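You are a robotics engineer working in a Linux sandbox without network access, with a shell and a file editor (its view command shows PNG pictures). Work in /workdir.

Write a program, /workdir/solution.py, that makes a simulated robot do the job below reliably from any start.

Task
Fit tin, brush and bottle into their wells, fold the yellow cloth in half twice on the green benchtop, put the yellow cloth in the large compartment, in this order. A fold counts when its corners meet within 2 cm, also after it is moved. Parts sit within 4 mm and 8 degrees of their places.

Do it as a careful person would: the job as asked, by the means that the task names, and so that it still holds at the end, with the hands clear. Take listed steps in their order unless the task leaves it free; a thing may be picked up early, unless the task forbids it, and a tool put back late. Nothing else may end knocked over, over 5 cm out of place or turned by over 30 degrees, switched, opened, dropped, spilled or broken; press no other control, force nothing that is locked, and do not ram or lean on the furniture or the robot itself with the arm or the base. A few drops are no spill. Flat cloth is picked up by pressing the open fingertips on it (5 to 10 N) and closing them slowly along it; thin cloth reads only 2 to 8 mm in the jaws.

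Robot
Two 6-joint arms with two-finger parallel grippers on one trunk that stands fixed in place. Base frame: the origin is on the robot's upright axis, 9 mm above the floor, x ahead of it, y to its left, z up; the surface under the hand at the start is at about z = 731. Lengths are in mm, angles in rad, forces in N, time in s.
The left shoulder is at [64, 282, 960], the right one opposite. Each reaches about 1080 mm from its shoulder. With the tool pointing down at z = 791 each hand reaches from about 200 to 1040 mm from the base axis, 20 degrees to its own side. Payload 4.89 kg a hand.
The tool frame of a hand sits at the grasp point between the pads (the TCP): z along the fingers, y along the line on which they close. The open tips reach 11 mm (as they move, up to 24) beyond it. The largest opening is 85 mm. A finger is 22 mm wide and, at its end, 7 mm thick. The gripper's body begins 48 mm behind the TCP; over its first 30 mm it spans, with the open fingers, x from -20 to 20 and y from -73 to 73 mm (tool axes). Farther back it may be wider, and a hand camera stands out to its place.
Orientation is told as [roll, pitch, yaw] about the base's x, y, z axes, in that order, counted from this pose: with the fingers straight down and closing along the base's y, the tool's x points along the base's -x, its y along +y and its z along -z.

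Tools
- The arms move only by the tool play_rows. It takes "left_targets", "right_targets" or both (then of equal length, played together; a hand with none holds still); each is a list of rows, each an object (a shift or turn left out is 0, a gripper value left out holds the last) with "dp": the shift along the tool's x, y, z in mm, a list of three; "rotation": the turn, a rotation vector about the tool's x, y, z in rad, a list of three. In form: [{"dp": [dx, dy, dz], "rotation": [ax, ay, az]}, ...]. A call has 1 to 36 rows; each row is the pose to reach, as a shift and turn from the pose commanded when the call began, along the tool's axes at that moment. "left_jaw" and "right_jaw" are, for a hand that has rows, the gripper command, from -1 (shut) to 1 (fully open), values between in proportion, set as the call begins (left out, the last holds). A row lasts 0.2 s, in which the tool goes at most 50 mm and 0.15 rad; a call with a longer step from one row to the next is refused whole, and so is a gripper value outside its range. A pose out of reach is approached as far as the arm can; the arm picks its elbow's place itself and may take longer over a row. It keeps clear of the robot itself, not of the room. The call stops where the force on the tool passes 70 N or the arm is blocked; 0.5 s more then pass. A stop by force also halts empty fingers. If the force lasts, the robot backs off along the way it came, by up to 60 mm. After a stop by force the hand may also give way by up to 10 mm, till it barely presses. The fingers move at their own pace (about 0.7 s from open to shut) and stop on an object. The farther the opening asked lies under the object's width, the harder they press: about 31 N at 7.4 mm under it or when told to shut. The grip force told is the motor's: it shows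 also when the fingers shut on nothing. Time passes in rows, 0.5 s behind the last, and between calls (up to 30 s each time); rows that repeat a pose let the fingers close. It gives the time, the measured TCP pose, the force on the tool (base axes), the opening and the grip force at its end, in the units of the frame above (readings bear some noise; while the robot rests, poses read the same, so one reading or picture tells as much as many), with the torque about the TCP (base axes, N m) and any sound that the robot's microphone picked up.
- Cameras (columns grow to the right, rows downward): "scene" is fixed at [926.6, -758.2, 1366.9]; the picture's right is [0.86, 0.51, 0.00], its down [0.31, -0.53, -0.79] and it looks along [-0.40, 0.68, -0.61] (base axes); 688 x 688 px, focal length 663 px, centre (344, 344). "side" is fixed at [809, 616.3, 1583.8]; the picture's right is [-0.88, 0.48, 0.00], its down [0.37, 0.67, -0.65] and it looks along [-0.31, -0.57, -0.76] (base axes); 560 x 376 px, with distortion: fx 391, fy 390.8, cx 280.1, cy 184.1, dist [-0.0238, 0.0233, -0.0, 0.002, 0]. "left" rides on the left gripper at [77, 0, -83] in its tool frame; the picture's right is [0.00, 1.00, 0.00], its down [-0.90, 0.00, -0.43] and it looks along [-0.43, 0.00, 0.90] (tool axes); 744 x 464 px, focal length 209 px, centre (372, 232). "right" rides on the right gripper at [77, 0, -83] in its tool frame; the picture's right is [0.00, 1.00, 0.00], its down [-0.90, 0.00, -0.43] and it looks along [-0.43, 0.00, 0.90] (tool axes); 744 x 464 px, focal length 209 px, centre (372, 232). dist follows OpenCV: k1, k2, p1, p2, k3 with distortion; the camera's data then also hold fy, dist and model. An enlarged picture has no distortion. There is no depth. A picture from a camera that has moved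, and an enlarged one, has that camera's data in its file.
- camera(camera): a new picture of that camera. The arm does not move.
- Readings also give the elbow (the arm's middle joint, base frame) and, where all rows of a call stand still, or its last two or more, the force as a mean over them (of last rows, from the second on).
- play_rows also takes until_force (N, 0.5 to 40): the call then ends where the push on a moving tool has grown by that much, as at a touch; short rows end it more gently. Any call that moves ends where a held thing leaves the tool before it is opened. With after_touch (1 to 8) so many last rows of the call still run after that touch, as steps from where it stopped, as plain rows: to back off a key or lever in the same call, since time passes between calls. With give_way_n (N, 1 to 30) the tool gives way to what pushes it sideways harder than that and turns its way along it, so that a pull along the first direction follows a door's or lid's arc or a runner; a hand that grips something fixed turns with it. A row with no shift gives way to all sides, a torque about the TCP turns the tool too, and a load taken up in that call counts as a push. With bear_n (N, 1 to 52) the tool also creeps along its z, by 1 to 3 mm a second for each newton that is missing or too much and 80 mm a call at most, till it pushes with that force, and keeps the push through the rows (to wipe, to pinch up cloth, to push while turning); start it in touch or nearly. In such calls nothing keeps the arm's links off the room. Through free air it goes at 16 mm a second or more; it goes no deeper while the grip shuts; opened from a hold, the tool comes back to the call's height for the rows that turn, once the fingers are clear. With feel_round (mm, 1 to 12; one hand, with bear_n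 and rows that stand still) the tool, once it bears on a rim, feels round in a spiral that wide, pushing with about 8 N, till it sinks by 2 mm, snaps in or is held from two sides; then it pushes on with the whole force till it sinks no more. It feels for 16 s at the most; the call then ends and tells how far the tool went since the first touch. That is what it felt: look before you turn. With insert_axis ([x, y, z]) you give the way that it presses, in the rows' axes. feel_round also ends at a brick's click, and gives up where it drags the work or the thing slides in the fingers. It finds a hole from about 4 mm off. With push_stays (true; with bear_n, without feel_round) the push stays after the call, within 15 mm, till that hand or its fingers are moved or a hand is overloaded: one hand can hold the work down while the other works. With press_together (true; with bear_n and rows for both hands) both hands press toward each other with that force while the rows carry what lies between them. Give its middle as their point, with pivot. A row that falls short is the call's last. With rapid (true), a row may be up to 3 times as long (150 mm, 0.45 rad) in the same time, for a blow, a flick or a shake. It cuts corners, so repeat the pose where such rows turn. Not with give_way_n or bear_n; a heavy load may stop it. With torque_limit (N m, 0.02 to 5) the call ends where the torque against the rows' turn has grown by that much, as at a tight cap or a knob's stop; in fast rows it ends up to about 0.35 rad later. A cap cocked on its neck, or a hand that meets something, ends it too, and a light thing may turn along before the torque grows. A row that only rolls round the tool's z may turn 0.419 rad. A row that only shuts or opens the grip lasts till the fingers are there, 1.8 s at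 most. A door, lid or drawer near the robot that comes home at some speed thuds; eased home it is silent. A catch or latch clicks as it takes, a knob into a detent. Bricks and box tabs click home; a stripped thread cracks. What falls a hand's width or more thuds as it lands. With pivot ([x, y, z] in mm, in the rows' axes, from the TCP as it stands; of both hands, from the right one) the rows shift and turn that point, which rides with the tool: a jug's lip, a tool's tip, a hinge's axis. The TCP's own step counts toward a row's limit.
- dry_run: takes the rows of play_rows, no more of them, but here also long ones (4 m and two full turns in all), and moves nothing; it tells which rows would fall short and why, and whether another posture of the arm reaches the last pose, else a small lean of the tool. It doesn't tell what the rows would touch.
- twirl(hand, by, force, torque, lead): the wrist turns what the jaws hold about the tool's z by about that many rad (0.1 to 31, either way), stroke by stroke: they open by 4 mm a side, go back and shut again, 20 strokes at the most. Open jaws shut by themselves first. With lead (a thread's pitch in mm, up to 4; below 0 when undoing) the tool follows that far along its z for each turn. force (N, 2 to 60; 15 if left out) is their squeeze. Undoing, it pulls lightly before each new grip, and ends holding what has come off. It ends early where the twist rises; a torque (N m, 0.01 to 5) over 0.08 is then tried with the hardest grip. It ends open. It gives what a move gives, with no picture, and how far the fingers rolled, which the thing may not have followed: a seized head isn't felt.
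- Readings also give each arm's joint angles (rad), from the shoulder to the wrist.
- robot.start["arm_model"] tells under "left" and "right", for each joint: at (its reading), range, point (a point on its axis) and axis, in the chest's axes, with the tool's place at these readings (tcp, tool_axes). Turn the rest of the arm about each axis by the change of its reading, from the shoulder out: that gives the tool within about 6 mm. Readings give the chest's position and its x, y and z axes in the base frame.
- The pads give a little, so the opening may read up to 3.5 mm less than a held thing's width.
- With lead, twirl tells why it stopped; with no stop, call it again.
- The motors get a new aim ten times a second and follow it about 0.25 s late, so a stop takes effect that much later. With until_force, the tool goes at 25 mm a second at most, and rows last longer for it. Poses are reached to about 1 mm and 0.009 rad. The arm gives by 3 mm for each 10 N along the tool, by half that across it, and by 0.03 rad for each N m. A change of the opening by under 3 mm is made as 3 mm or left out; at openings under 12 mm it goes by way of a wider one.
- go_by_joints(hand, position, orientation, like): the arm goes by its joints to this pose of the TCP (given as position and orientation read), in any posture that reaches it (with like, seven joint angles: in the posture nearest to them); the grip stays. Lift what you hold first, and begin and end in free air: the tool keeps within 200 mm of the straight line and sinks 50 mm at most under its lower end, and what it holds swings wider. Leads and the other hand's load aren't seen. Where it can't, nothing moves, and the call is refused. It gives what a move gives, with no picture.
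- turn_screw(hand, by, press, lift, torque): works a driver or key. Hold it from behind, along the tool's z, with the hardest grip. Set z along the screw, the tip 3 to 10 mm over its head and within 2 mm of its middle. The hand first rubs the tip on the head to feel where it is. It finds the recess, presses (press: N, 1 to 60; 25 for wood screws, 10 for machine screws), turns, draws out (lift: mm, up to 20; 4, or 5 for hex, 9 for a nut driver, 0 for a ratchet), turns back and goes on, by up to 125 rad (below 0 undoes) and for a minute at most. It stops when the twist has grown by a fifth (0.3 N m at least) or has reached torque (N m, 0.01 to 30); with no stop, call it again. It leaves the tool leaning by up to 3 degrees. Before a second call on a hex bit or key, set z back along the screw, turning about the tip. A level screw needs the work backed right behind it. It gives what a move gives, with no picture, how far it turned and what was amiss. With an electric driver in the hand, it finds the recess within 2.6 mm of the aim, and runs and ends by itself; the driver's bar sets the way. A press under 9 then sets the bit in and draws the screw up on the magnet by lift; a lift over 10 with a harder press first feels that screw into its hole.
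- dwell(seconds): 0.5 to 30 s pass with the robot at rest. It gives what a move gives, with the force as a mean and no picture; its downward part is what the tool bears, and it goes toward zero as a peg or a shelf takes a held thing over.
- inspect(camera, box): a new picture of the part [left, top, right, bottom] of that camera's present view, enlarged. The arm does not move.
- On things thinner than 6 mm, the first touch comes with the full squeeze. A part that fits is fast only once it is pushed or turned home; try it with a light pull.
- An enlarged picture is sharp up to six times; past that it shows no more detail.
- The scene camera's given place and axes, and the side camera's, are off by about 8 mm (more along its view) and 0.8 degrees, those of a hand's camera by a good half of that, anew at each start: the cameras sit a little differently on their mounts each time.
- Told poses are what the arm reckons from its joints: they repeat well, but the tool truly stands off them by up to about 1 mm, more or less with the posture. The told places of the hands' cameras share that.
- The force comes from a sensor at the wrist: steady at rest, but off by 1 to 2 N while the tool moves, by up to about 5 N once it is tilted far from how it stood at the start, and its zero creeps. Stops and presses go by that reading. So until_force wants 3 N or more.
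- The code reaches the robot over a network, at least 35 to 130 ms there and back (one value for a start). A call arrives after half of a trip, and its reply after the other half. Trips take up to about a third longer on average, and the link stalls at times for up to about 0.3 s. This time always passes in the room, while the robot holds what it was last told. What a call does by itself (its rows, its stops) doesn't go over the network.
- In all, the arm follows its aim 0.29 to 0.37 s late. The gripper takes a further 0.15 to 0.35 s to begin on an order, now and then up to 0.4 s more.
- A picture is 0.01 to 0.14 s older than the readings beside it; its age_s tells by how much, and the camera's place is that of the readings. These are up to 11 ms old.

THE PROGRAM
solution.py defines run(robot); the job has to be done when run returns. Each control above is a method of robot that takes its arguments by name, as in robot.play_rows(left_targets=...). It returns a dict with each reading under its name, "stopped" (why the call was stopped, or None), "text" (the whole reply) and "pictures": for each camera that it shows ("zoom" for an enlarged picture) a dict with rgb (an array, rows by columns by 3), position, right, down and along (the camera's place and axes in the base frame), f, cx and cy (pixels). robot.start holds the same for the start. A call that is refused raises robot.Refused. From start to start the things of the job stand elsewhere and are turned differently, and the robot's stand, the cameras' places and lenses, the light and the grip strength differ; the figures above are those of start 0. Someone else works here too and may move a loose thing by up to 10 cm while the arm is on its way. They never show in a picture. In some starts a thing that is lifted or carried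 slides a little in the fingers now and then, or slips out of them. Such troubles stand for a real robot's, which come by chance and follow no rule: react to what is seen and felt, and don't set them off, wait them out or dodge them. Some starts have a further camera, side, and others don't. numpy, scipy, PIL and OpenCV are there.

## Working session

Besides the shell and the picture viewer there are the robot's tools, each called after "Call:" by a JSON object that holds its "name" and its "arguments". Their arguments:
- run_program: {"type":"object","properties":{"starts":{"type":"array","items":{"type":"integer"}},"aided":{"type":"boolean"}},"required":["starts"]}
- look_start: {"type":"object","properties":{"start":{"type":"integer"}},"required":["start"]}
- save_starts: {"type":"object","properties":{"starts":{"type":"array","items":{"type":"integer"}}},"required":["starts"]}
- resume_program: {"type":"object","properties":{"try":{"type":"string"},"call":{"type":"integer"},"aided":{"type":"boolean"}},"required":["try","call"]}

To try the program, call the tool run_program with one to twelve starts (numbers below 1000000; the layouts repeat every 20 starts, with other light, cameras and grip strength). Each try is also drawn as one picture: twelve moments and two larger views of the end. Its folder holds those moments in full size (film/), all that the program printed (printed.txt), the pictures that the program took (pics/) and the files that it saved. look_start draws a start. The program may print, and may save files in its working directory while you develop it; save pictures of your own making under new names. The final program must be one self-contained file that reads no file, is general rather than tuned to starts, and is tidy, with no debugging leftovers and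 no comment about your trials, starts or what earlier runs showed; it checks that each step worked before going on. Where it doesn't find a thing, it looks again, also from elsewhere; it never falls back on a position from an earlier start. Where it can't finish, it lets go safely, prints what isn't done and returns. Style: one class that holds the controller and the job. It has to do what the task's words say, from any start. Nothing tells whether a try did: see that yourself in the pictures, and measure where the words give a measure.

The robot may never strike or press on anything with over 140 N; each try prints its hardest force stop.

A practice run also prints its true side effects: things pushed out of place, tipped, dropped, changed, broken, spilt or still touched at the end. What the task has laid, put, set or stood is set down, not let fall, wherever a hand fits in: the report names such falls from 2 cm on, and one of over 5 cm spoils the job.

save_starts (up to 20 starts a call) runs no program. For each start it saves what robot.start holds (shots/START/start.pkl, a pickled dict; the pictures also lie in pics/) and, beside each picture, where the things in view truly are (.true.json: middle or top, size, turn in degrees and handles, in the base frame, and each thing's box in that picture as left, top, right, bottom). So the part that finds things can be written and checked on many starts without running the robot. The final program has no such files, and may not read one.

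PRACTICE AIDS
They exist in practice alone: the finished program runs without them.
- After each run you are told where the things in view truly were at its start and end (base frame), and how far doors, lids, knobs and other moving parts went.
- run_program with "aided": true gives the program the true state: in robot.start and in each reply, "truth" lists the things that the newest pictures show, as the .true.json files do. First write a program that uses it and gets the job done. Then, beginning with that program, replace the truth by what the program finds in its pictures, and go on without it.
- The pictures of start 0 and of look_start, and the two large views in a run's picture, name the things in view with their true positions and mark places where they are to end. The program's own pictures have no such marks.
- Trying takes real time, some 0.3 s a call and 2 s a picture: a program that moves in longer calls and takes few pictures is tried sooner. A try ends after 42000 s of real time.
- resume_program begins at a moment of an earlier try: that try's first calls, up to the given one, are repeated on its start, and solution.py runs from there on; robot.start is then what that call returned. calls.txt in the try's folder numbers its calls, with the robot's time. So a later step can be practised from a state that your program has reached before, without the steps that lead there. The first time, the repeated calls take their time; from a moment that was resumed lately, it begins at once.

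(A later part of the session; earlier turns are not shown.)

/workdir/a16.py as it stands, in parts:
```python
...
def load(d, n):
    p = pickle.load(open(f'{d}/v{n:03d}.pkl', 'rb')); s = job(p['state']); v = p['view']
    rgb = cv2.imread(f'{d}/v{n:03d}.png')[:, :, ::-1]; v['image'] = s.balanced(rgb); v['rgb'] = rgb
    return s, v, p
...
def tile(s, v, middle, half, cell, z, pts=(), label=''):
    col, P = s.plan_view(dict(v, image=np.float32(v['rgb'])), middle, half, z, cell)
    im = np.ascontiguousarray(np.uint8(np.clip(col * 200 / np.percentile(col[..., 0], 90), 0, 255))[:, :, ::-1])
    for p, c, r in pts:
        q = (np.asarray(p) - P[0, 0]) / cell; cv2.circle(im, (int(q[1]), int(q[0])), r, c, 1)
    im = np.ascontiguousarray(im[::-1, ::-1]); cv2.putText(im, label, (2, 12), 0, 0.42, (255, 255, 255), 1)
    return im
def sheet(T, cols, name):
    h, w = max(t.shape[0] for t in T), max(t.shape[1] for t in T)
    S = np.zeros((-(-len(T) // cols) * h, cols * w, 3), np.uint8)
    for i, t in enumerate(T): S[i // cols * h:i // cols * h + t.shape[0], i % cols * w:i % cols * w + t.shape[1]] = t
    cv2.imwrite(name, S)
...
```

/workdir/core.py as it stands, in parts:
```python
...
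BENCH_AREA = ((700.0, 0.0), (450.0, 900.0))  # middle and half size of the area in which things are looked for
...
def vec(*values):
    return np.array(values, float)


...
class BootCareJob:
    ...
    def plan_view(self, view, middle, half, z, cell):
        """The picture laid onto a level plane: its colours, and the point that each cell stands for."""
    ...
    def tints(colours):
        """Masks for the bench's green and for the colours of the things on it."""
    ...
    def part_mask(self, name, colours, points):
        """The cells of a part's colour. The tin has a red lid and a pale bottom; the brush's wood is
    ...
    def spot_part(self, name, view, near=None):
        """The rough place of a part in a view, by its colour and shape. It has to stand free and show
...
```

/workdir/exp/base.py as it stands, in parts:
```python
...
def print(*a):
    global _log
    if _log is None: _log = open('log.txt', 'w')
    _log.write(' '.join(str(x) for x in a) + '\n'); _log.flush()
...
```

```bash
cd /workdir && cat src/60_fold* src/90_job*; cat exp/z3.py; cat mk.sh build.sh rep.sh; cat dev.py
```

```text
    # ------------------------------------------------------- folding the cloth

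    def choose_ridge(self):
        """The place where the cloth's midline is laid: it points away from the robot, with the halves to its
        left. It lies between the arms, as near as bench and box allow."""
        def merit(ridge):
            on_bench = min(depth_inside(self.bench, corner) for corner in placed(HALVED, ridge))
            off_box = min(self.wall_distance(point) for point in resampled(placed(HALVED, ridge), 40))
            return 5 * min(on_bench - 8, 0) + 3 * min(off_box - 110, 0) - norm(ridge[:2] - (625, 70))

        self.ridge = max((vec(x, y, 0.08) for x in range(625, 780, 5) for y in range(30, 200, 10)), key=merit)

    def halving_paths(self, corners):
        """For each hand the poses that pinch its end of the cloth's midline, lift it and lay it down."""
        right, left = corners[:2].mean(axis=0), corners[2:].mean(axis=0)
        half = norm(left - right) / 2 - RIDGE_INSET
        lifting = [vec(*(left + right) / 2, bearing(left - right), height, 0) for height in (0, 40, LAYING_WAY[0][1])]
        laying = [vec(*placed((0, aside), self.ridge), self.ridge[2], height, lean) for aside, height, lean in LAYING_WAY]
        stops = [*lifting, *np.linspace(lifting[-1], laying[0], 8)[1:-1], *laying]
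        return {hand: [self.reaching(hand, placed((SIDE[hand] * (half + min(height, 2)), 0), place), height, place[2],
                                     turned((0, lean), place[2]), None if height else heading(place[2]))
                       for *place, height, lean in stops] for hand in HANDS}

    def quartering_paths(self, corners, held):
        """For each hand the poses of the second fold, when the right one holds the halved cloth at `held`."""
        crease = vec(*(corners[2] + corners[3]) / 2, bearing(corners[2] - corners[3]))
        corner, held = turned(np.array([corners[3], held]) - crease[:2], -crease[2])
        paths = {hand: [] for hand in HANDS}

        def add(hand, xy, height, yaw, lean):
            q = self.reaching(hand, placed(xy, crease), height, 0, turned(lean, crease[2]))
            paths[hand].append(pose(q, q[2], crease[2] + yaw, q[4:]))

        for ahead, aside, height, lean, _, *shift, lift in SCOOPING_WAY:
            add("left", corner + (ahead, aside), height, -np.pi / 2, (lean, 0))
            add("right", held + shift, lift, 0, (0, LAYING_LEAN))
        grip = corner + FACE_GRIP
        for ahead, up, lean, roll, tilt in FOLDING_ARC:
            shift = {hand: (1 + ahead) / 2 * vec(*LANDING_SHIFT[hand]) for hand in HANDS}
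            add("left", grip * (-ahead, 1) + shift["left"], -up * grip[0], -np.pi / 2, (lean, 0))
            add("right", held * (-ahead, 1) + shift["right"], -up * held[0], -roll, (0, tilt))
        return paths

    def carry_cloth(self, paths, legs):
        """Takes the cloth in both hands along legs (first pose, last pose, step) of their paths. Tells
        whether both held it all the way."""
        return all(all(map(self.has_cloth, HANDS))
                   and self.move({hand: path[first:last] for hand, path in paths.items()}, step, rest=2)
                   for first, last, step in legs) and all(map(self.has_cloth, HANDS))

    def halve(self, corners):
        """The first fold: pinches up the cloth's midline until both halves hang side by side, and lays
        them down together. The right hand keeps its hold. Tells whether they were laid."""
        paths = self.halving_paths(corners)
        self.withdraw(*HANDS)
        self.pinch({hand: path[0] for hand, path in paths.items()}, 44)
        if not self.carry_cloth(paths, ((1, 2, 8), (2, -3, 20), (-3, None, 28))):
            return False
        self.release(["left"])
        return True

    def scoop(self, paths):
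        """Takes both near open corners of the halved cloth into the left hand. Tells whether it has them."""
        gaps = [stop[4] for stop in SCOOPING_WAY]
        if not (self.has_cloth("right") and self.travel("left", paths["left"][0], gaps[0])):
            return False
        for i in range(1, len(gaps)):
            self.move({hand: path[i] for hand, path in paths.items()}, 5, {"left": gaps[i]}, until_force=20)
        self.grip({"left": 0})
        return self.has_cloth("left", TWO_LAYERS)

    def put_back(self, paths):
        """Lets the scooped corners slide off the left hand's lower finger."""
        self.grip({"left": 22})
        self.move({"left": [self.where("left") - pose(50 * heading(self.ridge[2]), 0), paths["left"][0] - pose((20, 0), 0)],
                   "right": [paths["right"][0]] * 2}, step=8)

    def quarter(self, leeway):
        """The second fold, once the first has passed its check: with the near end of the crease in the right hand
        and the corners beside it in the left, turns that half over. Tells whether it was laid."""
        for _ in range(3):
            corners, flaw = self.judge_fold(ONCE_FOLDED, *self.see_cloth(placed(HALVED, self.ridge)))
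            if flaw > leeway or norm(corners - placed(HALVED, self.ridge)).max() > 45:
                break
            paths = self.quartering_paths(corners, self.fingertips("right")[:2])
            if self.scoop(paths):
                return self.carry_cloth(paths, ((len(SCOOPING_WAY), None, 15),)) and self.has_cloth("left", TWO_LAYERS)
            if not self.has_cloth("right"):
                break
            self.put_back(paths)
        return False

    def pat(self, corners):
        """Presses the folded cloth's open corners flat, coming down on them from within."""
        tip, outward = corners[2], unit(corners[2] - corners[0])
        inset = next(inset for inset in range(7, 120) if self.wall_distance(tip - inset * outward) > 19)
        hand, ground = self.handier(tip), self.ground(tip - inset * outward)
        way = [self.reaching(hand, tip - (inset + more) * outward, ground + height, self.easy_yaw(hand, tip, bearing(outward)))
               for more, height in ((30, 36), (2, 18), (0, 9))]
        self.travel(hand, way[0], 0)
        self.move({hand: way[1:]}, step=5, until_force=6)
        self.grip({hand: 0}, rows=8, bear_n=18)
        self.draw_off([hand])

    def layer_edges(self, view, outline):
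        """Points along the edges of layers that show within the cloth's outline: thin straight lines
        that stand out from its weave."""
        cell = 0.5
        colours, points = self.plan_view(view, *area_around(outline, 5), self.bench_z + 3, cell)
        depth = ndimage.distance_transform_edt(self.region(outline, points)) * cell
        shade, inside = np.log(colours[..., 0] + colours[..., 1]), np.float32(depth > 2)
        smooth = cv2.GaussianBlur(shade * inside, (0, 0), 3) / (cv2.GaussianBlur(inside, (0, 0), 3) + 1e-6)
        offsets, lines = np.dstack(np.mgrid[-20:21, -20:21]) * cell, np.zeros(depth.shape, bool)
        for angle in np.arange(0, np.pi, np.pi / 18):
            across, along = np.moveaxis(turned(offsets, angle), -1, 0)
            bell = np.exp(-(across / 0.8) ** 2 / 2 - (along / 4.0) ** 2 / 2)
            strength = np.hypot(*(cv2.filter2D(inside * (shade - smooth), -1, np.float32(bell * wave(1.6 * across)))
                                  for wave in (np.cos, np.sin)))
            lines |= strength > 6 * np.median(strength[depth > 4])
        edges = self.blobs(lines & (depth > 4), points, least=8)
        return np.vstack([outline] + [edge for edge in edges if cv2.minEnclosingCircle(edge)[1] > 8])

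    def judge_fold(self, fold, outline, view, turn=0.0):
        """The folded cloth's corners, and by how much it fails at worst: in its shape, or in that
        a layer ends short of corners that are to meet."""
        corners, stray = self.cloth_corners(outline, turn)
        meeting, edges = corners[fold["meeting"]], self.layer_edges(view, outline)
        depths = np.array([depth_inside(corners, point) for point in edges])
        near = norm(edges[:, None] - meeting).min(axis=1) < 60
        misfit = abs(norm(np.roll(corners, -1, axis=0) - corners) - fold["sides"]).max()
        bluntness = max(-depth_inside(outline, corner) for corner in meeting)
        return corners, max(misfit - fold["tolerance"], stray - 26, bluntness - 12,
                            (depths * near).max() - MOST_SHORTFALL, depths.max() - 48)

    def fold_twice(self, expected, leeway):
        """Spreads the cloth and folds it. Gives the corners of the packet, or None if it came out badly."""
        for _ in range(3):
            corners = self.spread(expected)
            if corners is None:
                return None
            if self.halve(corners):
                break
            self.give_up_hold()
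            expected = self.stage_corners()
        laid = self.has_cloth("right") and self.quarter(leeway)
        self.give_up_hold()
        if not laid:
            return None
        corners, flaw = self.judge_fold(TWICE_FOLDED, *self.see_cloth(placed(np.maximum(HALVED, (0, -20)), self.ridge)))
        if flaw > leeway:
            return None
        self.pat(corners)
        return corners

    def draw_in(self, closed, outward):
        """Takes the folded cloth by its closed corner and draws it over the rim into the large compartment.
        Gives the place where it let go."""
        hold, middle = closed - 11 * outward, vec(*placed(COMPARTMENT_MIDDLE, self.box), self.box[2])
        yaw = self.easy_yaw("right", hold, bearing(outward), 2 * np.pi)
        way = [self.tip_pose(placed((ahead, aside), middle), height, yaw + wrap(self.box[2] + turn - yaw))
               for ahead, aside, height, turn in STOWING_WAY]
        aside = turned(hold - middle[:2], -middle[2])[1]
        passed = sum(stop[1] > aside - 20 for stop in STOWING_WAY[:3])
        if self.pinch({"right": self.tip_pose(hold, self.ground(hold), yaw)}, 46):
            if self.move({"right": [self.tip_pose(hold, 48, yaw)] + way[passed:3]}, step=15):
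                self.move({"right": way[3:]}, step=15, until_force=8)
        hold = self.fingertips("right")[:2]
        self.release(["right"])
        return hold

    def stow(self, corners, leeway):
        """Puts the folded cloth into the large compartment. Tells whether it lies there with its corners met."""
        closed, outward = corners[0], unit(corners[0] - corners[2])
        for _ in range(4):
            if self.wall_distance(closed - 11 * outward) < 32:
                break
            hold = self.draw_in(closed, outward)
            self.measure_box()
            outline, view = self.see_cloth(hold + turned(rectangle((80, 80)) + (-72, 72), self.box[2]))
            at_rim = self.on_plane(view, self.project(view, outline, self.bench_z + 3), self.bench_z + INSERT_HEIGHT)
            if abs(turned(at_rim - self.box[:2], -self.box[2]) - COMPARTMENT_MIDDLE).max() < COMPARTMENT_HALF - 1:
                return self.judge_fold(TWICE_FOLDED, outline, view, np.pi / 2)[1] <= leeway
            closed = min((outline[i] for i, _ in self.cloth_tips(outline)), key=lambda tip: norm(tip - hold), default=hold)
            outward = unit(closed - outline.mean(axis=0))
        return False

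    # ------------------------------------------------------------------- job

    def pack_cloth(self):
        """Folds and stows the cloth; one whose corners do not meet is opened and folded afresh."""
        self.choose_stage()
        self.choose_ridge()
        for attempt in range(12):
            leeway = np.clip(attempt - 3, 0, 3)
            corners = self.fold_twice(self.stage_corners() if attempt else self.heap, leeway)
            if corners is not None:
                self.measure_box()
                self.stowed = self.stow(corners, leeway)
                if self.stowed:
                    return
            self.shake_out()
        raise RuntimeError("the cloth's corners would not meet")

    def pack_parts(self):
        """Fits the parts that are not in their wells, in their order."""
        self.seated = [name for name in self.seated if self.sits_in_well(name)]
        for name in PARTS:
            if name not in self.seated:
                self.fit_into_well(name)

    def clear_hands(self):
        """Sets down whatever is still held and takes both hands off the bench."""
        for hand in HANDS:
            if self.asked[hand] == 0 and self.opening(hand) > 1:
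                self.touch_down(hand, self.bench_z + 25)
                self.let_go(hand)
        for hand in HANDS:
            self.withdraw(hand)

    def run(self):
        try:
            self.survey()
            self.pack_parts()
            self.pack_parts()  # a later part may have jolted an earlier one
            self.pack_cloth()
            self.pack_parts()
        except (RuntimeError, self.robot.Refused) as trouble:
            undone = [f"fitting the {name} into its well" for name in PARTS if name not in self.seated]
            undone += [] if self.stowed else ["folding the cloth twice", "putting it into the large compartment"]
            print(f"Stopped, as {trouble}. Not done: {', '.join(undone)}.")
        finally:
            self.clear_hands()


def run(robot):
    BootCareJob(robot).run()
T0 = time.time()
def _cap(s, *a):
    if time.time() - T0 > 3300: raise RuntimeError('time cap')
before('see_cloth', _cap)
@guarded
def run(s):
    try: s.run()
    finally: verdict(s); R(s, 'final')
#!/bin/bash
# usage: mk.sh X [mark.pk]
cd /workdir; cat exp/z0.py exp/$1.py > exp/_.py; ./build.sh exp/_.py "${@:2}"
mkdir -p /tmp/000_start0 && cd /tmp/000_start0 && python3 -c "import runpy;runpy.run_path('/workdir/solution.py');print('import ok')"
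#!/bin/bash
# usage: build.sh [experiment.py [mark.pk ...]]
cd /workdir; cat src/*.py > core.py
if [ -z "$1" ]; then cp core.py solution.py; exit; fi
cat core.py dev.py > solution.py
python3 -c "
import sys,zlib,base64,re
print('BLOBS = {}')
for f in sys.argv[1:]: print('BLOB = BLOBS[%s] =' % re.search(r'start(\d+)', f).group(1), repr(base64.b64encode(zlib.compress(open(f,'rb').read())).decode()))" "${@:2}" >> solution.py
cat $1 >> solution.py; python3 -m py_compile solution.py
for d in runs/$1_start*; do echo "== $d  sees: $(grep -c SEE $d/log.txt) $(grep END $d/log.txt | cut -c1-22)"; grep -E "ABOVE|REL (judged)|JUDGE|LOST|Trace|Error|REOPEN" $d/log.txt | sed -e 's/base.*//' -e 's/ABOVE \(.\)[a-z]* [0-9]* curl/A\1/' -e 's/ in -*[0-9]*$//' -e 's/REL judged//' | cut -c1-100 | tr '\n' '|' | sed -e 's/|JUDGE/ J/g' -e 's/|A/ A/g' | tr '|' '\n'; done


# ---------------- development harness (not part of the final program)
import pickle, time, traceback, functools, base64, zlib
np.set_printoptions(precision=2, suppress=True, linewidth=220)
_LOG = open('log.txt', 'w')
def log(*a):
    _LOG.write(' '.join(str(x) for x in a) + '\n'); _LOG.flush()
def brief(x):
    if isinstance(x, dict) and 'image' in x: return f"<view {x.get('n')}>"
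    if isinstance(x, dict): return '{' + ', '.join(f'{k}:{brief(v)}' for k, v in x.items()) + '}'
    if isinstance(x, np.ndarray): return str(x).replace('\n', '') if x.size <= 16 else f'<{x.shape}>'
    if isinstance(x, (tuple, list)): return '(' + ', '.join(brief(v) for v in x[:8]) + ')'
    if isinstance(x, (float, np.floating)): return '%.2f' % x
    if callable(x): return 'fn'
    return str(x)
class Spy:
    def __init__(s, robot):
        s.robot = robot; s.start = robot.start; s.Refused = robot.Refused; s.n = 0; s.truth = {}; s.pic = None; s.note(robot.start)
    def note(s, r):
        for x in r.get('truth') or []: s.truth[x['name']] = x
        if r.get('pictures'): s.pic = list(r['pictures'].values())[0]
    def __getattr__(s, name):
        def call(**kw):
            r = getattr(s.robot, name)(**kw); s.n += 1; s.note(r)
            if r.get('stopped') and 'as much as was asked' not in r['stopped']: log('   STOP', s.n, r['stopped'])
            extra = [l for l in r['text'].split('\n') if 'sound' in l or 'heard' in l or 'short' in l or 'felt' in l]
            if extra and name != 'dry_run': log('   TEXT', s.n, [l[:10] + l[l.find('('):][:75] if '(' in l else l for l in extra])
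            return r
        return call
class Dev(BootCareJob):
    depth = 0
    def __init__(s, robot):
        super().__init__(Spy(robot))
    def state(s): return {k: v for k, v in s.__dict__.items() if k not in ('robot', 'reading', 'depth') and not callable(v)}
    def mark(s, tag):
        pickle.dump(dict(state=s.state(), call=s.robot.n, start={k: ({c: {a: (b if a != 'rgb' else b.shape) for a, b in p.items()} for c, p in v.items()} if k == 'pictures' else v) for k, v in s.robot.start.items() if k in ('arm_model', 'pictures')}), open(f'mark_{tag}.pk', 'wb')); log('MARK', tag, 'call', s.robot.n)
    def restore(s, blob):
        d = pickle.loads(zlib.decompress(base64.b64decode(blob))); s.__dict__.update(d['state'])
        st = dict(s.robot.start); st['arm_model'] = d['start']['arm_model']
        st['pictures'] = {c: dict(p, rgb=np.zeros(p['rgb'], np.uint8)) for c, p in d['start']['pictures'].items()}
        s.robot.start = st
        s.reading = s.robot.dwell(seconds=0.5)
    def look(s, hand, *a, **k):
        v = super().look(hand, *a, **k); v['n'] = s.robot.n
        cv2.imwrite(f'v{s.robot.n:03d}.png', s.robot.pic['rgb'][:, :, ::-1])
        pickle.dump(dict(view={k: x for k, x in v.items() if k != 'image'}, truth=dict(s.robot.truth), state=s.state(), where={h: s.where(h) for h in HANDS}, width={h: s.opening(h) for h in HANDS}), open(f'v{s.robot.n:03d}.pkl', 'wb'))
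        return v
    def true(s, key):
        for n, t in s.robot.truth.items():
            if key in n: return t
    def tell(s, key):
        t = s.true(key)
        return '' if not t else str({k: t[k] for k in ('centre', 'yaw', 'tilt', 'own_corners', 'lies_open', 'top_z', 'top') if k in t}).replace('.0', '').replace("'", '')
def trace(*names):
    for name in names:
        def make(name, f):
            @functools.wraps(f)
            def g(s, *a, **k):
                s.depth += 1
                try: r = f(s, *a, **k)
                finally: s.depth -= 1
                key = next((x for x in a if isinstance(x, str) and x in PARTS), None)
                log(' ' * s.depth + f"[{s.robot.n} {s.reading['time']:.0f}s] {name}({', '.join(brief(x) for x in a)}) -> {brief(r)}", s.tell(key) if key else '')
                return r
            return g
        setattr(Dev, name, make(name, getattr(Dev, name)))
def guarded(f):
    def run(robot):
        s = Dev(robot); t = time.time()
        try: f(s)
        except Exception: log(traceback.format_exc()); print(traceback.format_exc().strip().split('\n')[-1][:200])
        log('END', s.reading['time'], 'real', time.time() - t, 'cpu', time.process_time())
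    return run
def cheat(s):
    t = s.true('benchtop'); s.bench_z = t['top'][2]; a = np.radians(t['yaw'] + 90)
    s.bench = placed(rectangle((345, 610)), vec(*t['top'][:2], a))
    s.box = vec(*(vec(*s.true('care box')['centre'][:2]) + 103 * heading(a)), a)
    s.T = vec(*t['top'][:2], a)
def tplace(s, name):
    t = s.true(name); return vec(*t['centre'][:2], np.radians(t['yaw']))
def after(name, g):
    f = getattr(Dev, name)
    def w(s, *a, **k):
        r = f(s, *a, **k); g(s, r, *a); return r
    setattr(Dev, name, w)
def before(name, g):
    f = getattr(Dev, name)
    def w(s, *a, **k):
        g(s, *a); return f(s, *a, **k)
    setattr(Dev, name, w)
```

```bash
cd /workdir && cat exp/z0.py; cat a16.py; cat ed.py; bash rep.sh 109
```

```text
import os
RUN = int(os.path.basename(os.getcwd())[:3]); START = int(os.path.basename(os.getcwd()).split('start')[1])
def tovu(s, p): return turned(np.asarray(p)[..., :2] - s.T[:2], -s.T[2])
def own(s): return np.array(s.true('cloth')['own_corners'])
def now(s): return f"[{s.robot.n} {s.reading['time']:.0f}s]"
def fmt(P): return ' '.join('(%d %d %d)' % tuple(np.round(x)) for x in P)
def vuz(s): c = own(s); return np.column_stack([tovu(s, c), c[:, 2] - s.bench_z])
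def R(s, tag):
    if not getattr(s, 'folding', 0): return
    p = vuz(s)[s.order]; base = p[0, :2].copy()
    if s.folding == 1: p[:2, :2] -= base; p[2:, :2] -= p[3, :2].copy(); log('REL', tag, fmt(p), 'base', base.round())
    else: p[:, :2] = turned(p[:, :2] - p[0, :2], np.pi / 4 - bearing(p[:, :2].mean(0) - tovu(s, s.true('cloth')['centre']))); log('REL', tag, fmt(p), 'xy %d' % norm(p[:, None, :2] - p[None, :, :2]).max(), '3d %d' % norm(p[:, None] - p[None]).max(), 'base', base.round())
def _sv(s, *a): t = s.true('benchtop'); s.T = vec(*t['top'][:2], np.radians(t['yaw'] + 90))
before('survey', _sv); after('survey', lambda s, r: (log('places', s.places, 'z err %.1f' % (s.bench_z - s.true('benchtop')['top'][2])), s.mark('survey')))
def _fo(s, r, view, image, outline, place, z, spans):
    if spans == (8, 4, 2): log('    fit dz %.1f share %.2f' % (r[1] - z, r[3]))
after('fit_outline', _fo)
trace('locate', 'fit_part', 'take', 'carry', 'lower_into_well', 'sits_in_well', 'stand_up', 'set_aside', 'search', 'nudge')
after('lying_place', lambda s, r, name, *a: r is not None and log('LYING', r, s.tell(name)))
after('calibrate', lambda s, r, h: r or log('CALIBRATION FAILED', h))
def _mb(s, r):
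    t = s.true('care box'); log(now(s), 'box', s.box, 'err', (placed(BOX_MIDDLE, s.box) - t['centre'][:2]).round(1))
after('measure_box', _mb)
def _see(s, r, *a):
    outline = r[0]; cs, stray = s.cloth_corners(outline)
    pickle.dump(dict(outline=outline, own=own(s), z=s.bench_z, view=s.robot.n, stage=s.stage, open=s.true('cloth')['lies_open'], let_go_at=s.let_go_at), open(f'o{s.robot.n:03d}.pk', 'wb'))
    log('SEE', now(s), fmt(vuz(s)), 'open', s.true('cloth')['lies_open'], 'quad', norm(cs - np.roll(cs, -1, 0)).round(), 'stray %.0f' % stray, np.round([-depth_inside(outline, c) for c in cs]) if stray < 50 else '')
after('see_cloth', _see)
def _pp(s, r, hand, point, *a):
    d = norm(own(s)[:, :2] - point); s.picks = dict(getattr(s, 'picks', None) or {}, **{hand: '%s%d:%d' % (hand[0], d.argmin(), d.min())})
after('pinch_pose', _pp)
def _pinch(s, r, G, *a):
    if getattr(s, 'folding', 0): pass
    else: log('  pinch', [(getattr(s, 'picks', None) or {}).get(h) for h in G], [s.opening(h) for h in G])
after('pinch', _pinch)
after('lay_out', lambda s, r: log('  lay_out', r, np.round(norm(s.let_go_at[0] - s.let_go_at[-1]))))
after('trail', lambda s, r, *a: log('  trail')); after('iron', lambda s, r, *a: log('  iron'))
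def _spread(s, *a): s.folding = 0; s.picks = {}
before('spread', _spread); before('shake_out', lambda s: (_spread(s), log('REOPEN')))
def _flat(s, r, *a):
    s.cycle = getattr(s, 'cycle', -1) + 1
    if r is not None: s.corners = r; s.mark(f'flat{s.cycle}')
after('spread', _flat)
def _b1(s, c, *a):
    s.folding = 1; s.corners = c; o = own(s)[:, :2]; s.order = [int(norm(o - c[i]).argmin()) for i in (2, 3, 0, 1)]
def _b2(s, c, *a): s.corners = c; s.mark(f'once{s.cycle}'); s.folding = 2; s.own0 = vuz(s)[s.order]
before('halve', _b1); before('quartering_paths', _b2)
for _n in ('halve', 'quarter'): after(_n, lambda s, r, *a: R(s, 'fold%d' % s.folding) if r else log('LOST'))
def inhand(s):
    q = s.where('left'); A = tool_axes(q); return (own(s)[s.order[2:]] - q[:3]) @ A - (0, 0, 23.8)
after('scoop', lambda s, *a: (log('WIDTHS', [s.opening(h) for h in HANDS], fmt(inhand(s)))))
before('release', lambda s, *a: (R(s, 'down'), getattr(s, 'folding', 0) and log('W', [s.opening(h) for h in HANDS])))
after('draw_in', lambda s, r, *a: R(s, 'stowed'))
after('judge_fold', lambda s, r, *a: (R(s, 'judged'), log('JUDGE %.1f' % r[1])))
def _curl(s, r, hand, corner, cs): t = own(s); t = t[norm(t[:, :2] - corner).argmin()]; log('ABOVE', hand, s.robot.n, 'curl %.1f' % r, 'z %.0f' % (t[2] - s.bench_z), 'in %.0f' % ((corner - t[:2]) @ cs))
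after('curl', _curl)
def _st(s, c, *a): s.corners = c; s.mark(f'twice{s.cycle}')
before('stow', _st); after('stow', lambda s, r, *a: (log('STOW', r, now(s)), s.mark(f'boxed{s.cycle}')))
before('pack_cloth', lambda s: s.mark('parts'))
def verdict(s):
    for name in PARTS:
        t = s.true(name); log('VERDICT', name, (vec(*t['centre'][:2]) - s.well(name)[:2]).round(1), 'foot %.0f' % (t['foot_top_z'][0] - s.bench_z), 'tilt', t['tilt'])
after('pat', lambda s, r, *a: R(s, 'patted'))
# collect halved / seen2 / end views of a run with judge measures
import sys, glob, re, pickle, numpy as np, cv2
from core import *
def job(state):
    s = BootCareJob.__new__(BootCareJob); s.__dict__.update(state); return s
def load(d, n):
    p = pickle.load(open(f'{d}/v{n:03d}.pkl', 'rb')); s = job(p['state']); v = p['view']
    rgb = cv2.imread(f'{d}/v{n:03d}.png')[:, :, ::-1]; v['image'] = s.balanced(rgb); v['rgb'] = rgb
    return s, v, p
def cases(run, tag):
    for d in sorted(glob.glob(f'runs/{run}_start*'), key=lambda x: int(x.split('start')[1])):
        L = open(d + '/log.txt').read().split('\n')
        for i, l in enumerate(L):
            if l.startswith(tag):
                j = max(k for k in range(i + 1) if L[k].startswith('SEE'))
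                yield d, int(re.search(r'\[(\d+) ', L[j]).group(1)), l
def tile(s, v, middle, half, cell, z, pts=(), label=''):
    col, P = s.plan_view(dict(v, image=np.float32(v['rgb'])), middle, half, z, cell)
    im = np.ascontiguousarray(np.uint8(np.clip(col * 200 / np.percentile(col[..., 0], 90), 0, 255))[:, :, ::-1])
    for p, c, r in pts:
        q = (np.asarray(p) - P[0, 0]) / cell; cv2.circle(im, (int(q[1]), int(q[0])), r, c, 1)
    im = np.ascontiguousarray(im[::-1, ::-1]); cv2.putText(im, label, (2, 12), 0, 0.42, (255, 255, 255), 1)
    return im
def sheet(T, cols, name):
    h, w = max(t.shape[0] for t in T), max(t.shape[1] for t in T)
    S = np.zeros((-(-len(T) // cols) * h, cols * w, 3), np.uint8)
    for i, t in enumerate(T): S[i // cols * h:i // cols * h + t.shape[0], i % cols * w:i % cols * w + t.shape[1]] = t
    cv2.imwrite(name, S)
if __name__ == '__main__':
    T = []
    for d, n, l in cases(sys.argv[1], 'REL ' + sys.argv[2]):
        s, v, p = load(d, n); o = pickle.load(open(f'{d}/o{n:03d}.pk', 'rb')); out = o['outline']
        c, stray = s.cloth_corners(out, 1.5 if sys.argv[2] == 'end' else 0)
        e = s.layer_edges(v, out); dep = np.array([depth_inside(c, x) for x in e]); i = norm(c - o['own'][:, :2].mean(0)).argmin(); near = norm(e - c[i]) < 60
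        xy = re.search(r'xy \d+ 3d \d+', l).group(0)
        print(d[9:], n, xy, 'i', i, 'sides', norm(c - np.roll(c, -1, 0)).round(), 'stray %.0f' % stray, 'blunt %.0f' % -depth_inside(out, c[i]), 'short %.0f' % dep[near].max(), 'deep %.0f' % dep.max())
        T.append(tile(s, v, c[i] - 30 * unit(c[i] - c.mean(0)), 45, 0.45, s.bench_z + 3, [(x, (0, 0, 255), 0) for x in e[len(out)::6]], d[14:] + ' ' + xy))
    sheet(T, 7, 'view/m.jpg')
def sub(f,a,b):
    f={'h':'src/00_head.py','m':'src/10_motion.py','c':'src/20_camera.py','s':'src/30_survey.py','p':'src/40_parts.py','sp':'src/50_spread.py','f':'src/60_fold.py','j':'src/90_job.py'}.get(f,f)
    s=open(f).read(); assert s.count(a)==1,(f,a,s.count(a)); open(f,'w').write(s.replace(a,b))
== runs/109_start40  sees: 9 END 896.9 real 1094.74
Al 0.7 z 0 Ar 8.9 z 12 Al 4.3 z 0 Ar 4.6 z 0
 (0 0 10) (-1 -4 17) (4 1 12) (0 0 6)  J -7.4
 (0 0 3) (0 0 4) (10 -3 10) (7 5 8) xy 10 3d 12  J -9.0
 (0 0 7) (2 -1 9) (6 -6 15) (-1 -4 13) xy 8 3d 11  J -3.6
== runs/109_start41  sees: 13 END 966.5 real 1429.83
Al 2.0 z 1 Ar 2.5 z 1
 (0 0 1) (7 2 3) (8 1 2) (0 0 1)  J 9.0
LOST
REOPEN Al 5.2 z 1 Ar 4.6 z 1
 (0 0 1) (4 1 3) (4 2 2) (0 0 1)  J -2.3
 (0 0 1) (3 1 3) (5 12 7) (7 15 8) xy 16 3d 18  J -5.8
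 (0 0 6) (1 -2 7) (1 5 16) (-1 8 17) xy 10 3d 14  J -6.2
== runs/109_start42  sees: 7 END 655.4 real 909.792
Al 6.7 z 11 Ar 2.6 z 2
 (0 0 1) (11 17 13) (14 -3 17) (0 0 1)  J -4.6
 (0 0 1) (19 13 2) (20 18 1) (26 21 11) xy 33 3d 34  J -10.9
 (0 0 5) (2 -5 8) (5 -1 9) (4 3 16) xy 8 3d 12  J -10.7
== runs/109_start43  sees: 9 END 718.6 real 1066.59
Al 11.5 z 14 Al 1.5 z 2 Ar 4.2 z 2
 (0 0 2) (-2 -4 2) (8 -7 20) (0 0 10)  J -8.7
 (0 0 2) (-2 -4 2) (0 -2 4) (-1 1 10) xy 4 3d 9  J -8.8
 (0 0 6) (-1 -5 6) (0 -10 8) (-5 -8 14) xy 9 3d 12  J -4.5
== runs/109_start44  sees: 11 END 863.0 real 1218.15
Al 2.0 z 1 Ar 5.3 z 1
 (0 0 1) (1 4 4) (11 -3 20) (0 0 5)  J -6.4
 (0 0 1) (2 2 3) (10 7 4) (10 10 6) xy 14 3d 15  J -9.3
 (0 0 5) (0 -5 7) (6 -3 9) (2 -1 11) xy 6 3d 7  J -8.6
== runs/109_start48  sees: 9 END 737.9 real 1048.52
Al 12.0 z 12 Al 4.7 z 1 Ar 3.2 z 1
 (0 0 4) (1 -1 13) (2 2 12) (0 0 11)  J -8.2
 (0 0 1) (4 3 1) (12 5 7) (9 7 8) xy 13 3d 14  J -7.6
 (0 0 8) (0 -2 10) (5 -9 18) (-3 -7 18) xy 10 3d 14  J -4.6
== runs/109_start49  sees: 36 END 2109.6 real 3360.3
Al 3.9 z 1 Ar 7.0 z 1
 (0 0 1) (-11 -11 25) (-2 0 6) (0 0 5)  J -3.6
 (0 0 1) (-3 -1 3) (5 9 20) (-6 10 15) xy 12 3d 21  J 1.0
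REOPEN
REOPEN
== runs/109_start50  sees: 10 END 809.4 real 1164.80
Al 7.5 z 7 Ar 3.8 z 2
 (0 0 0) (6 1 0) (12 -1 22) (0 0 0)  J -3.9
 (0 0 0) (6 -2 0) (7 11 2) (8 12 7) xy 14 3d 16  J -7.5
 (0 0 4) (7 -4 4) (8 7 6) (8 6 11) xy 11 3d 12  J -8.2
== runs/109_start53  sees: 7 END 660.6 real 899.613
Al 6.0 z 7 Ar 7.5 z 8
 (0 0 1) (6 1 8) (2 6 4) (0 0 1)  J -7.6
 (0 0 1) (6 -1 6) (20 3 7) (16 5 19) xy 20 3d 24  J -1.8
 (0 0 5) (5 -10 9) (16 -8 16) (13 -6 21) xy 18 3d 21  J -4.0
== runs/109_start55  sees: 14 END 1124.7 real 1551.3
Al 3.0 z 4 Ar 8.5 z 2 Al 5.5 z 6 Ar 5.5 z 2
 (0 0 2) (6 2 12) (7 5 16) (0 0 12)  J -3.6
 (0 0 2) (8 2 6) (5 13 4) (6 11 4) xy 13 3d 13  J -5.2
 (0 0 6) (5 -4 12) (2 -2 12) (-2 -4 14) xy 7 3d 10  J -5.2
== runs/109_start57  sees: 0 END 143.9 real 103.679
== runs/109_start58  sees: 37 END 2243.1 real 3381.8
Al 4.3 z -0 Ar 11.5 z 12 Al 15.3 z 24 Al 9.0 z 10 Ar 26.5 z 24 Al 9.5 z 10 Ar 26.5 z 24
REOPEN
REOPEN
```

```bash
cd /workdir && cat runs/109_start57/log.txt | cut -c1-220 | head -30; ls runs/109_start57 | head -60
```

```text
[7 15s] search(the box, fn, (<view 2>, <view 3>), right) -> [ 697.12 -277.19    0.1 ] 
[9 19s] search(the box, fn, (<view 9>), right) -> [ 702.66 -263.61    0.11] 
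[28 65s] search(the cloth, fn, (<view 28>)) -> <(415, 2)> 
[28 65s] search(the tin, fn, (<view 28>)) -> [406. 410.   0.] 
VERDICT tin [-292.   612.2] foot -1 tilt 0
VERDICT brush [-171.5  672.7] foot -1 tilt 0
VERDICT bottle [-286.9  544.4] foot -1 tilt 0
END 143.9 real 103.67920660972595 cpu 6.746877453
calls.txt
film
film.png
log.txt
pics
printed.txt
solution.py
v002.pkl
v002.png
v003.pkl
v003.png
v009.pkl
v009.png
v011.pkl
v011.png
v013.pkl
v013.png
v015.pkl
v015.png
v017.pkl
v017.png
v020.pkl
v020.png
v022.pkl
v022.png
v024.pkl
v024.png
v026.pkl
v026.png
v028.pkl
v028.png
v030.pkl
v030.png
v033.pkl
v033.png
v036.pkl
v036.png
v039.pkl
v039.png
v042.pkl
v042.png
v045.pkl
v045.png
v048.pkl
v048.png
v051.pkl
v051.png
v054.pkl
v054.png
v057.pkl
v057.png
```

```bash
cd /workdir && cut -c1-200 runs/109_start58/log.txt | sed -n '/MARK parts/,$p' | head -150
```

```text
MARK parts call 110
SEE [114 317s] (20 370 8) (-29 217 0) (37 139 32) (-69 257 0) open 0.2 quad [186.  81. 164. 251.] stray 32 [32. -2.  3.  9.]
  pinch ['l0:1', 'r2:9'] [3.2, 3.2]
  lay_out False 241.0
  trail
SEE [133 386s] (-83 363 2) (-130 133 0) (-44 -9 0) (-131 149 0) open 0.36 quad [ 78. 336. 250. 169.] stray 26 [-7. 20.  0.  5.]
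  pinch ['l3:37', 'r2:43'] [2.4, 2.8]
  lay_out True 201.0
SEE [149 430s] (28 317 0) (54 23 10) (-227 80 0) (-221 245 8) open 0.78 quad [282. 304. 285. 245.] stray 34 [ 1. 18.  8. 14.]
  pinch ['l2:44', 'r1:3'] [3.2, 2.4]
  lay_out True 266.0
SEE [165 478s] (58 40 0) (-233 9 14) (-188 295 0) (-7 302 0) open 0.8 quad [298. 267. 252. 305.] stray 21 [15.  7.  8.  0.]
  pinch ['l3:17', 'r2:46'] [2.4, 2.0]
  lay_out True 194.0
SEE [181 525s] (19 335 0) (61 47 16) (-189 79 0) (-222 283 4) open 0.86 quad [306. 321. 274. 281.] stray 33 [33. 27.  7. -5.]
  pinch ['l0:2', 'r3:26'] [2.0, 2.4]
  lay_out True 245.0
SEE [197 572s] (-243 281 0) (52 277 16) (78 -20 0) (-214 41 4) open 0.95 quad [319. 324. 307. 289.] stray 19 [17. 10. 19.  5.]
  pinch ['l3:31', 'r2:3'] [2.4, 2.0]
  lay_out True 282.0
SEE [213 621s] (23 346 0) (49 53 16) (-241 -2 0) (-213 279 6) open 0.94 quad [323. 311. 278. 320.] stray 19 [13. 19.  5.  8.]
  pinch ['l0:3', 'r1:6'] [2.0, 2.4]
  lay_out True 264.0
SEE [229 669s] (-234 297 10) (-236 3 2) (58 -24 8) (37 251 24) open 0.98 quad [314. 315. 311. 314.] stray 29 [22.  4. 29.  5.]
  iron
  iron
SEE [258 729s] (-249 283 10) (-262 -21 0) (43 -38 8) (37 251 12) open 1.0 quad [312. 319. 316. 310.] stray 19 [ 7.  3. 19.  4.]
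  iron
  iron
SEE [287 790s] (-262 269 10) (-278 -34 0) (28 -54 8) (26 239 24) open 1.0 quad [314. 318. 316. 311.] stray 17 [ 7.  3. 17.  4.]
  pinch ['l3:16', 'r2:1'] [1.6, 1.6]
  lay_out True 281.0
SEE [303 838s] (68 317 0) (68 11 12) (-237 -3 0) (-245 306 0) open 1.0 quad [312. 314. 314. 314.] stray 5 [2. 5. 5. 5.]
ABOVE left 308 curl 4.3 z -0 in 5
ABOVE right 313 curl 11.5 z 12 in 9
  pinch ['l0:0', 'r1:4'] [2.0, 2.0]
  lay_out True 278.0
SEE [329 912s] (-236 306 10) (-231 0 0) (79 9 10) (56 304 22) open 1.0 quad [315. 317. 311. 314.] stray 10 [ 5.  3. 10.  5.]
  iron
SEE [346 950s] (-233 310 10) (-228 4 0) (81 11 10) (63 311 24) open 1.0 quad [313. 319. 313. 313.] stray 7 [5. 3. 7. 5.]
ABOVE left 351 curl 15.3 z 24 in 20
  pinch ['l1:3', 'r2:2'] [2.4, 2.0]
  lay_out True 281.0
SEE [367 1012s] (66 301 10) (-224 294 0) (-240 -6 4) (56 8 24) open 0.99 quad [314. 313. 317. 314.] stray 18 [ 5. 10.  5. 18.]
  iron
  iron
SEE [394 1061s] (63 305 10) (-230 288 0) (-237 -9 4) (61 10 24) open 1.0 quad [312. 315. 314. 315.] stray 13 [ 5.  9.  5. 13.]
ABOVE left 399 curl 9.0 z 10 in 9
ABOVE right 404 curl 26.5 z 24 in 19
  iron
SEE [419 1117s] (60 309 10) (-236 291 0) (-239 -6 4) (59 12 24) open 1.0 quad [312. 315. 316. 316.] stray 12 [ 5.  9.  6. 12.]
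ABOVE left 424 curl 9.5 z 10 in 9
ABOVE right 429 curl 26.5 z 24 in 19
  pinch ['l0:3', 'r3:10'] [1.6, 1.6]
  lay_out True 285.0
REOPEN
SEE [445 1190s] (-228 300 0) (74 274 10) (66 -30 0) (-246 -11 0) open 1.0 quad [316. 316. 314. 312.] stray 10 [ 2.  5. 10.  1.]
  pinch [None] [2.8]
  trail
SEE [458 1237s] (-63 298 2) (-35 181 12) (-56 148 0) (-140 216 10) open 0.33 quad [156. 276. 100. 246.] stray 33 [33. 25. 12.  4.]
  pinch ['l3:29', 'r2:60'] [2.4, 3.2]
  lay_out True 175.0
SEE [474 1282s] (26 201 0) (-71 85 0) (-176 87 10) (-224 197 16) open 0.46 quad [173. 215. 274. 197.] stray 25 [-16.   2.  15.  12.]
  pinch ['l0:0', 'r1:72'] [2.0, 2.4]
  lay_out True 175.0
SEE [490 1331s] (-235 246 10) (-175 102 10) (85 67 0) (45 221 22) open 0.72 quad [325. 240. 308. 213.] stray 15 [ 9.  5. 15.  5.]
  pinch ['l1:84', 'r2:57'] [3.2, 2.4]
  lay_out True 284.0
SEE [506 1379s] (-42 328 10) (-168 274 10) (-188 -14 0) (-32 47 22) open 0.71 quad [244. 309. 210. 320.] stray 18 [ 6. 18.  6.  4.]
  pinch ['l1:79', 'r2:44'] [2.8, 2.4]
  lay_out True 280.0
SEE [522 1422s] (-39 335 10) (-163 284 10) (-196 -15 0) (-33 52 22) open 0.72 quad [246. 312. 211. 317.] stray 18 [ 8. 18.  7.  2.]
  pinch ['l1:79', 'r0:4'] [2.8, 1.6]
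  lay_out True 188.0
SEE [539 1473s] (-236 43 0) (-220 199 0) (48 198 2) (58 64 0) open 0.7 quad [313. 228. 316. 217.] stray 17 [ 4. 17.  7. -1.]
  pinch ['l2:73', 'r1:65'] [2.0, 2.4]
  lay_out True 285.0
SEE [555 1521s] (-27 -19 0) (-172 5 0) (-168 285 12) (-36 273 0) open 0.68 quad [221. 312. 223. 317.] stray 20 [ 2.  4. 20.  2.]
  pinch ['l2:67', 'r1:73'] [2.0, 2.4]
  lay_out True 274.0
SEE [571 1562s] (-21 -14 0) (-174 12 0) (-178 284 14) (-44 278 0) open 0.7 quad [219. 314. 224. 314.] stray 20 [ 2.  5. 20.  6.]
  pinch ['l2:61', 'r1:69'] [2.4, 2.8]
  lay_out True 271.0
SEE [587 1606s] (-30 -20 0) (-172 14 0) (-171 303 12) (-41 274 0) open 0.69 quad [217. 314. 225. 313.] stray 19 [ 5.  6. 19.  3.]
  pinch ['l2:68', 'r1:69'] [3.2, 3.6]
  lay_out True 278.0
SEE [603 1652s] (-28 -24 0) (-168 14 0) (-180 302 12) (-37 268 0) open 0.7 quad [217. 313. 225. 319.] stray 18 [14.  4. 18.  4.]
  pinch ['l3:19', 'r0:2'] [2.4, 2.4]
  lay_out True 266.0
SEE [619 1703s] (-233 6 10) (63 25 0) (62 324 12) (-214 288 6) open 1.0 quad [316. 313. 315. 313.] stray 22 [ 3. 14.  4. 22.]
  iron
  iron
SEE [647 1761s] (-230 3 10) (67 26 0) (61 327 12) (-234 301 24) open 1.0 quad [313. 314. 317. 316.] stray 12 [ 3. 11.  4. 12.]
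  iron
  iron
SEE [676 1823s] (-230 4 10) (67 27 0) (61 328 12) (-236 301 24) open 1.0 quad [314. 314. 317. 316.] stray 12 [ 2. 12.  3. 11.]
  pinch ['l2:3', 'r1:4'] [2.0, 2.4]
  lay_out True 281.0
SEE [692 1871s] (63 -19 0) (-226 14 12) (-233 306 0) (59 275 0) open 0.99 quad [314. 315. 315. 314.] stray 19 [19.  3. 18.  4.]
  iron
  iron
SEE [721 1935s] (62 -21 0) (-242 2 14) (-233 306 0) (62 278 0) open 1.0 quad [314. 317. 315. 312.] stray 17 [ 6.  3. 17.  4.]
  pinch ['l3:10', 'r0:3'] [2.4, 2.0]
  lay_out True 262.0
SEE [737 1983s] (-235 3 10) (69 11 0) (63 316 10) (-222 286 2) open 0.99 quad [316. 317. 313. 313.] stray 23 [ 4. 10.  4. 23.]
  iron
  iron
REOPEN
SEE [764 2033s] (-233 2 10) (74 10 0) (63 316 10) (-232 295 24) open 1.0 quad [314. 317. 313. 314.] stray 11 [ 4.  7.  4. 11.]
  pinch [None] [2.8]
  trail
SEE [777 2081s] (-153 173 10) (-22 59 0) (-109 212 0) (-101 335 12) open 0.37 quad [150. 331. 131. 248.] stray 32 [32. 24. 20. 11.]
  pinch ['l3:63', 'r1:5'] [2.4, 2.0]
  lay_out False 321.0
  trail
SEE [796 2142s] (-116 138 4) (-207 25 12) (-67 160 26) (-104 347 0) open 0.44 quad [119. 165. 291. 384.] stray 41 [41.  2. 14. 17.]
  pinch ['l3:35', 'r1:93'] [2.8, 2.0]
  lay_out True 314.0
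SEE [813 2192s] (23 168 0) (-183 -49 12) (-153 152 18) (-181 315 6) open 0.7 quad [179. 330. 335. 317.] stray 67 
  pinch ['l3:55', 'r0:0'] [4.0, 2.0]
  lay_out True 269.0
VERDICT tin [-1.1  0.5] foot 16 tilt 0
VERDICT brush [-0.4  0.9] foot 16 tilt 0
VERDICT bottle [-1.  -0.6] foot 16 tilt 0
END 2243.1 real 3381.816427707672 cpu 15.037055218
```

```bash
cd /workdir && ./build.sh && cat > a22.py <<'EOF'
from a16 import *
d='runs/109_start57'; T=[]
for n in (28,30,36,42):
    s,v,p=load(d,n); t=[x for k,x in p['truth'].items() if 'brush' in k][0]
    if 'tin' not in s.places: s.places['tin']=vec(406,410,0)
    c=vec(*t['centre'][:2]); z=s.bench_z+22
    col,P=s.plan_view(v,c,120,z,1.0); ti=s.tints(col)
    colB,PB=s.plan_view(v,*BENCH_AREA,z,2.0); m=s.part_mask('brush',colB,PB)
    pts=PB[m&(abs(PB-c).max(-1)<120)]
    print(n,c,t['yaw'],s.spot_part('brush',v),s.spot_part('brush',v,vec(*c,0)))
    T.append(tile(s,v,c,120,0.75,z)); T.append(tile(s,v,c,120,0.75,z,[(x,(255,0,0),0) for x in pts]))
sheet(T,4,'view/m.jpg')
EOF
python3 a22.py
```

```text
28 [535. 393.] -87.0 None [533.         391.           1.57079633]
30 [535. 393.] -87.0 None [535.         391.           1.57079633]
36 [535. 393.] -87.0 None [535.         391.           1.57079633]
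42 [535. 393.] -87.0 None [535.         393.           1.57079633]
```

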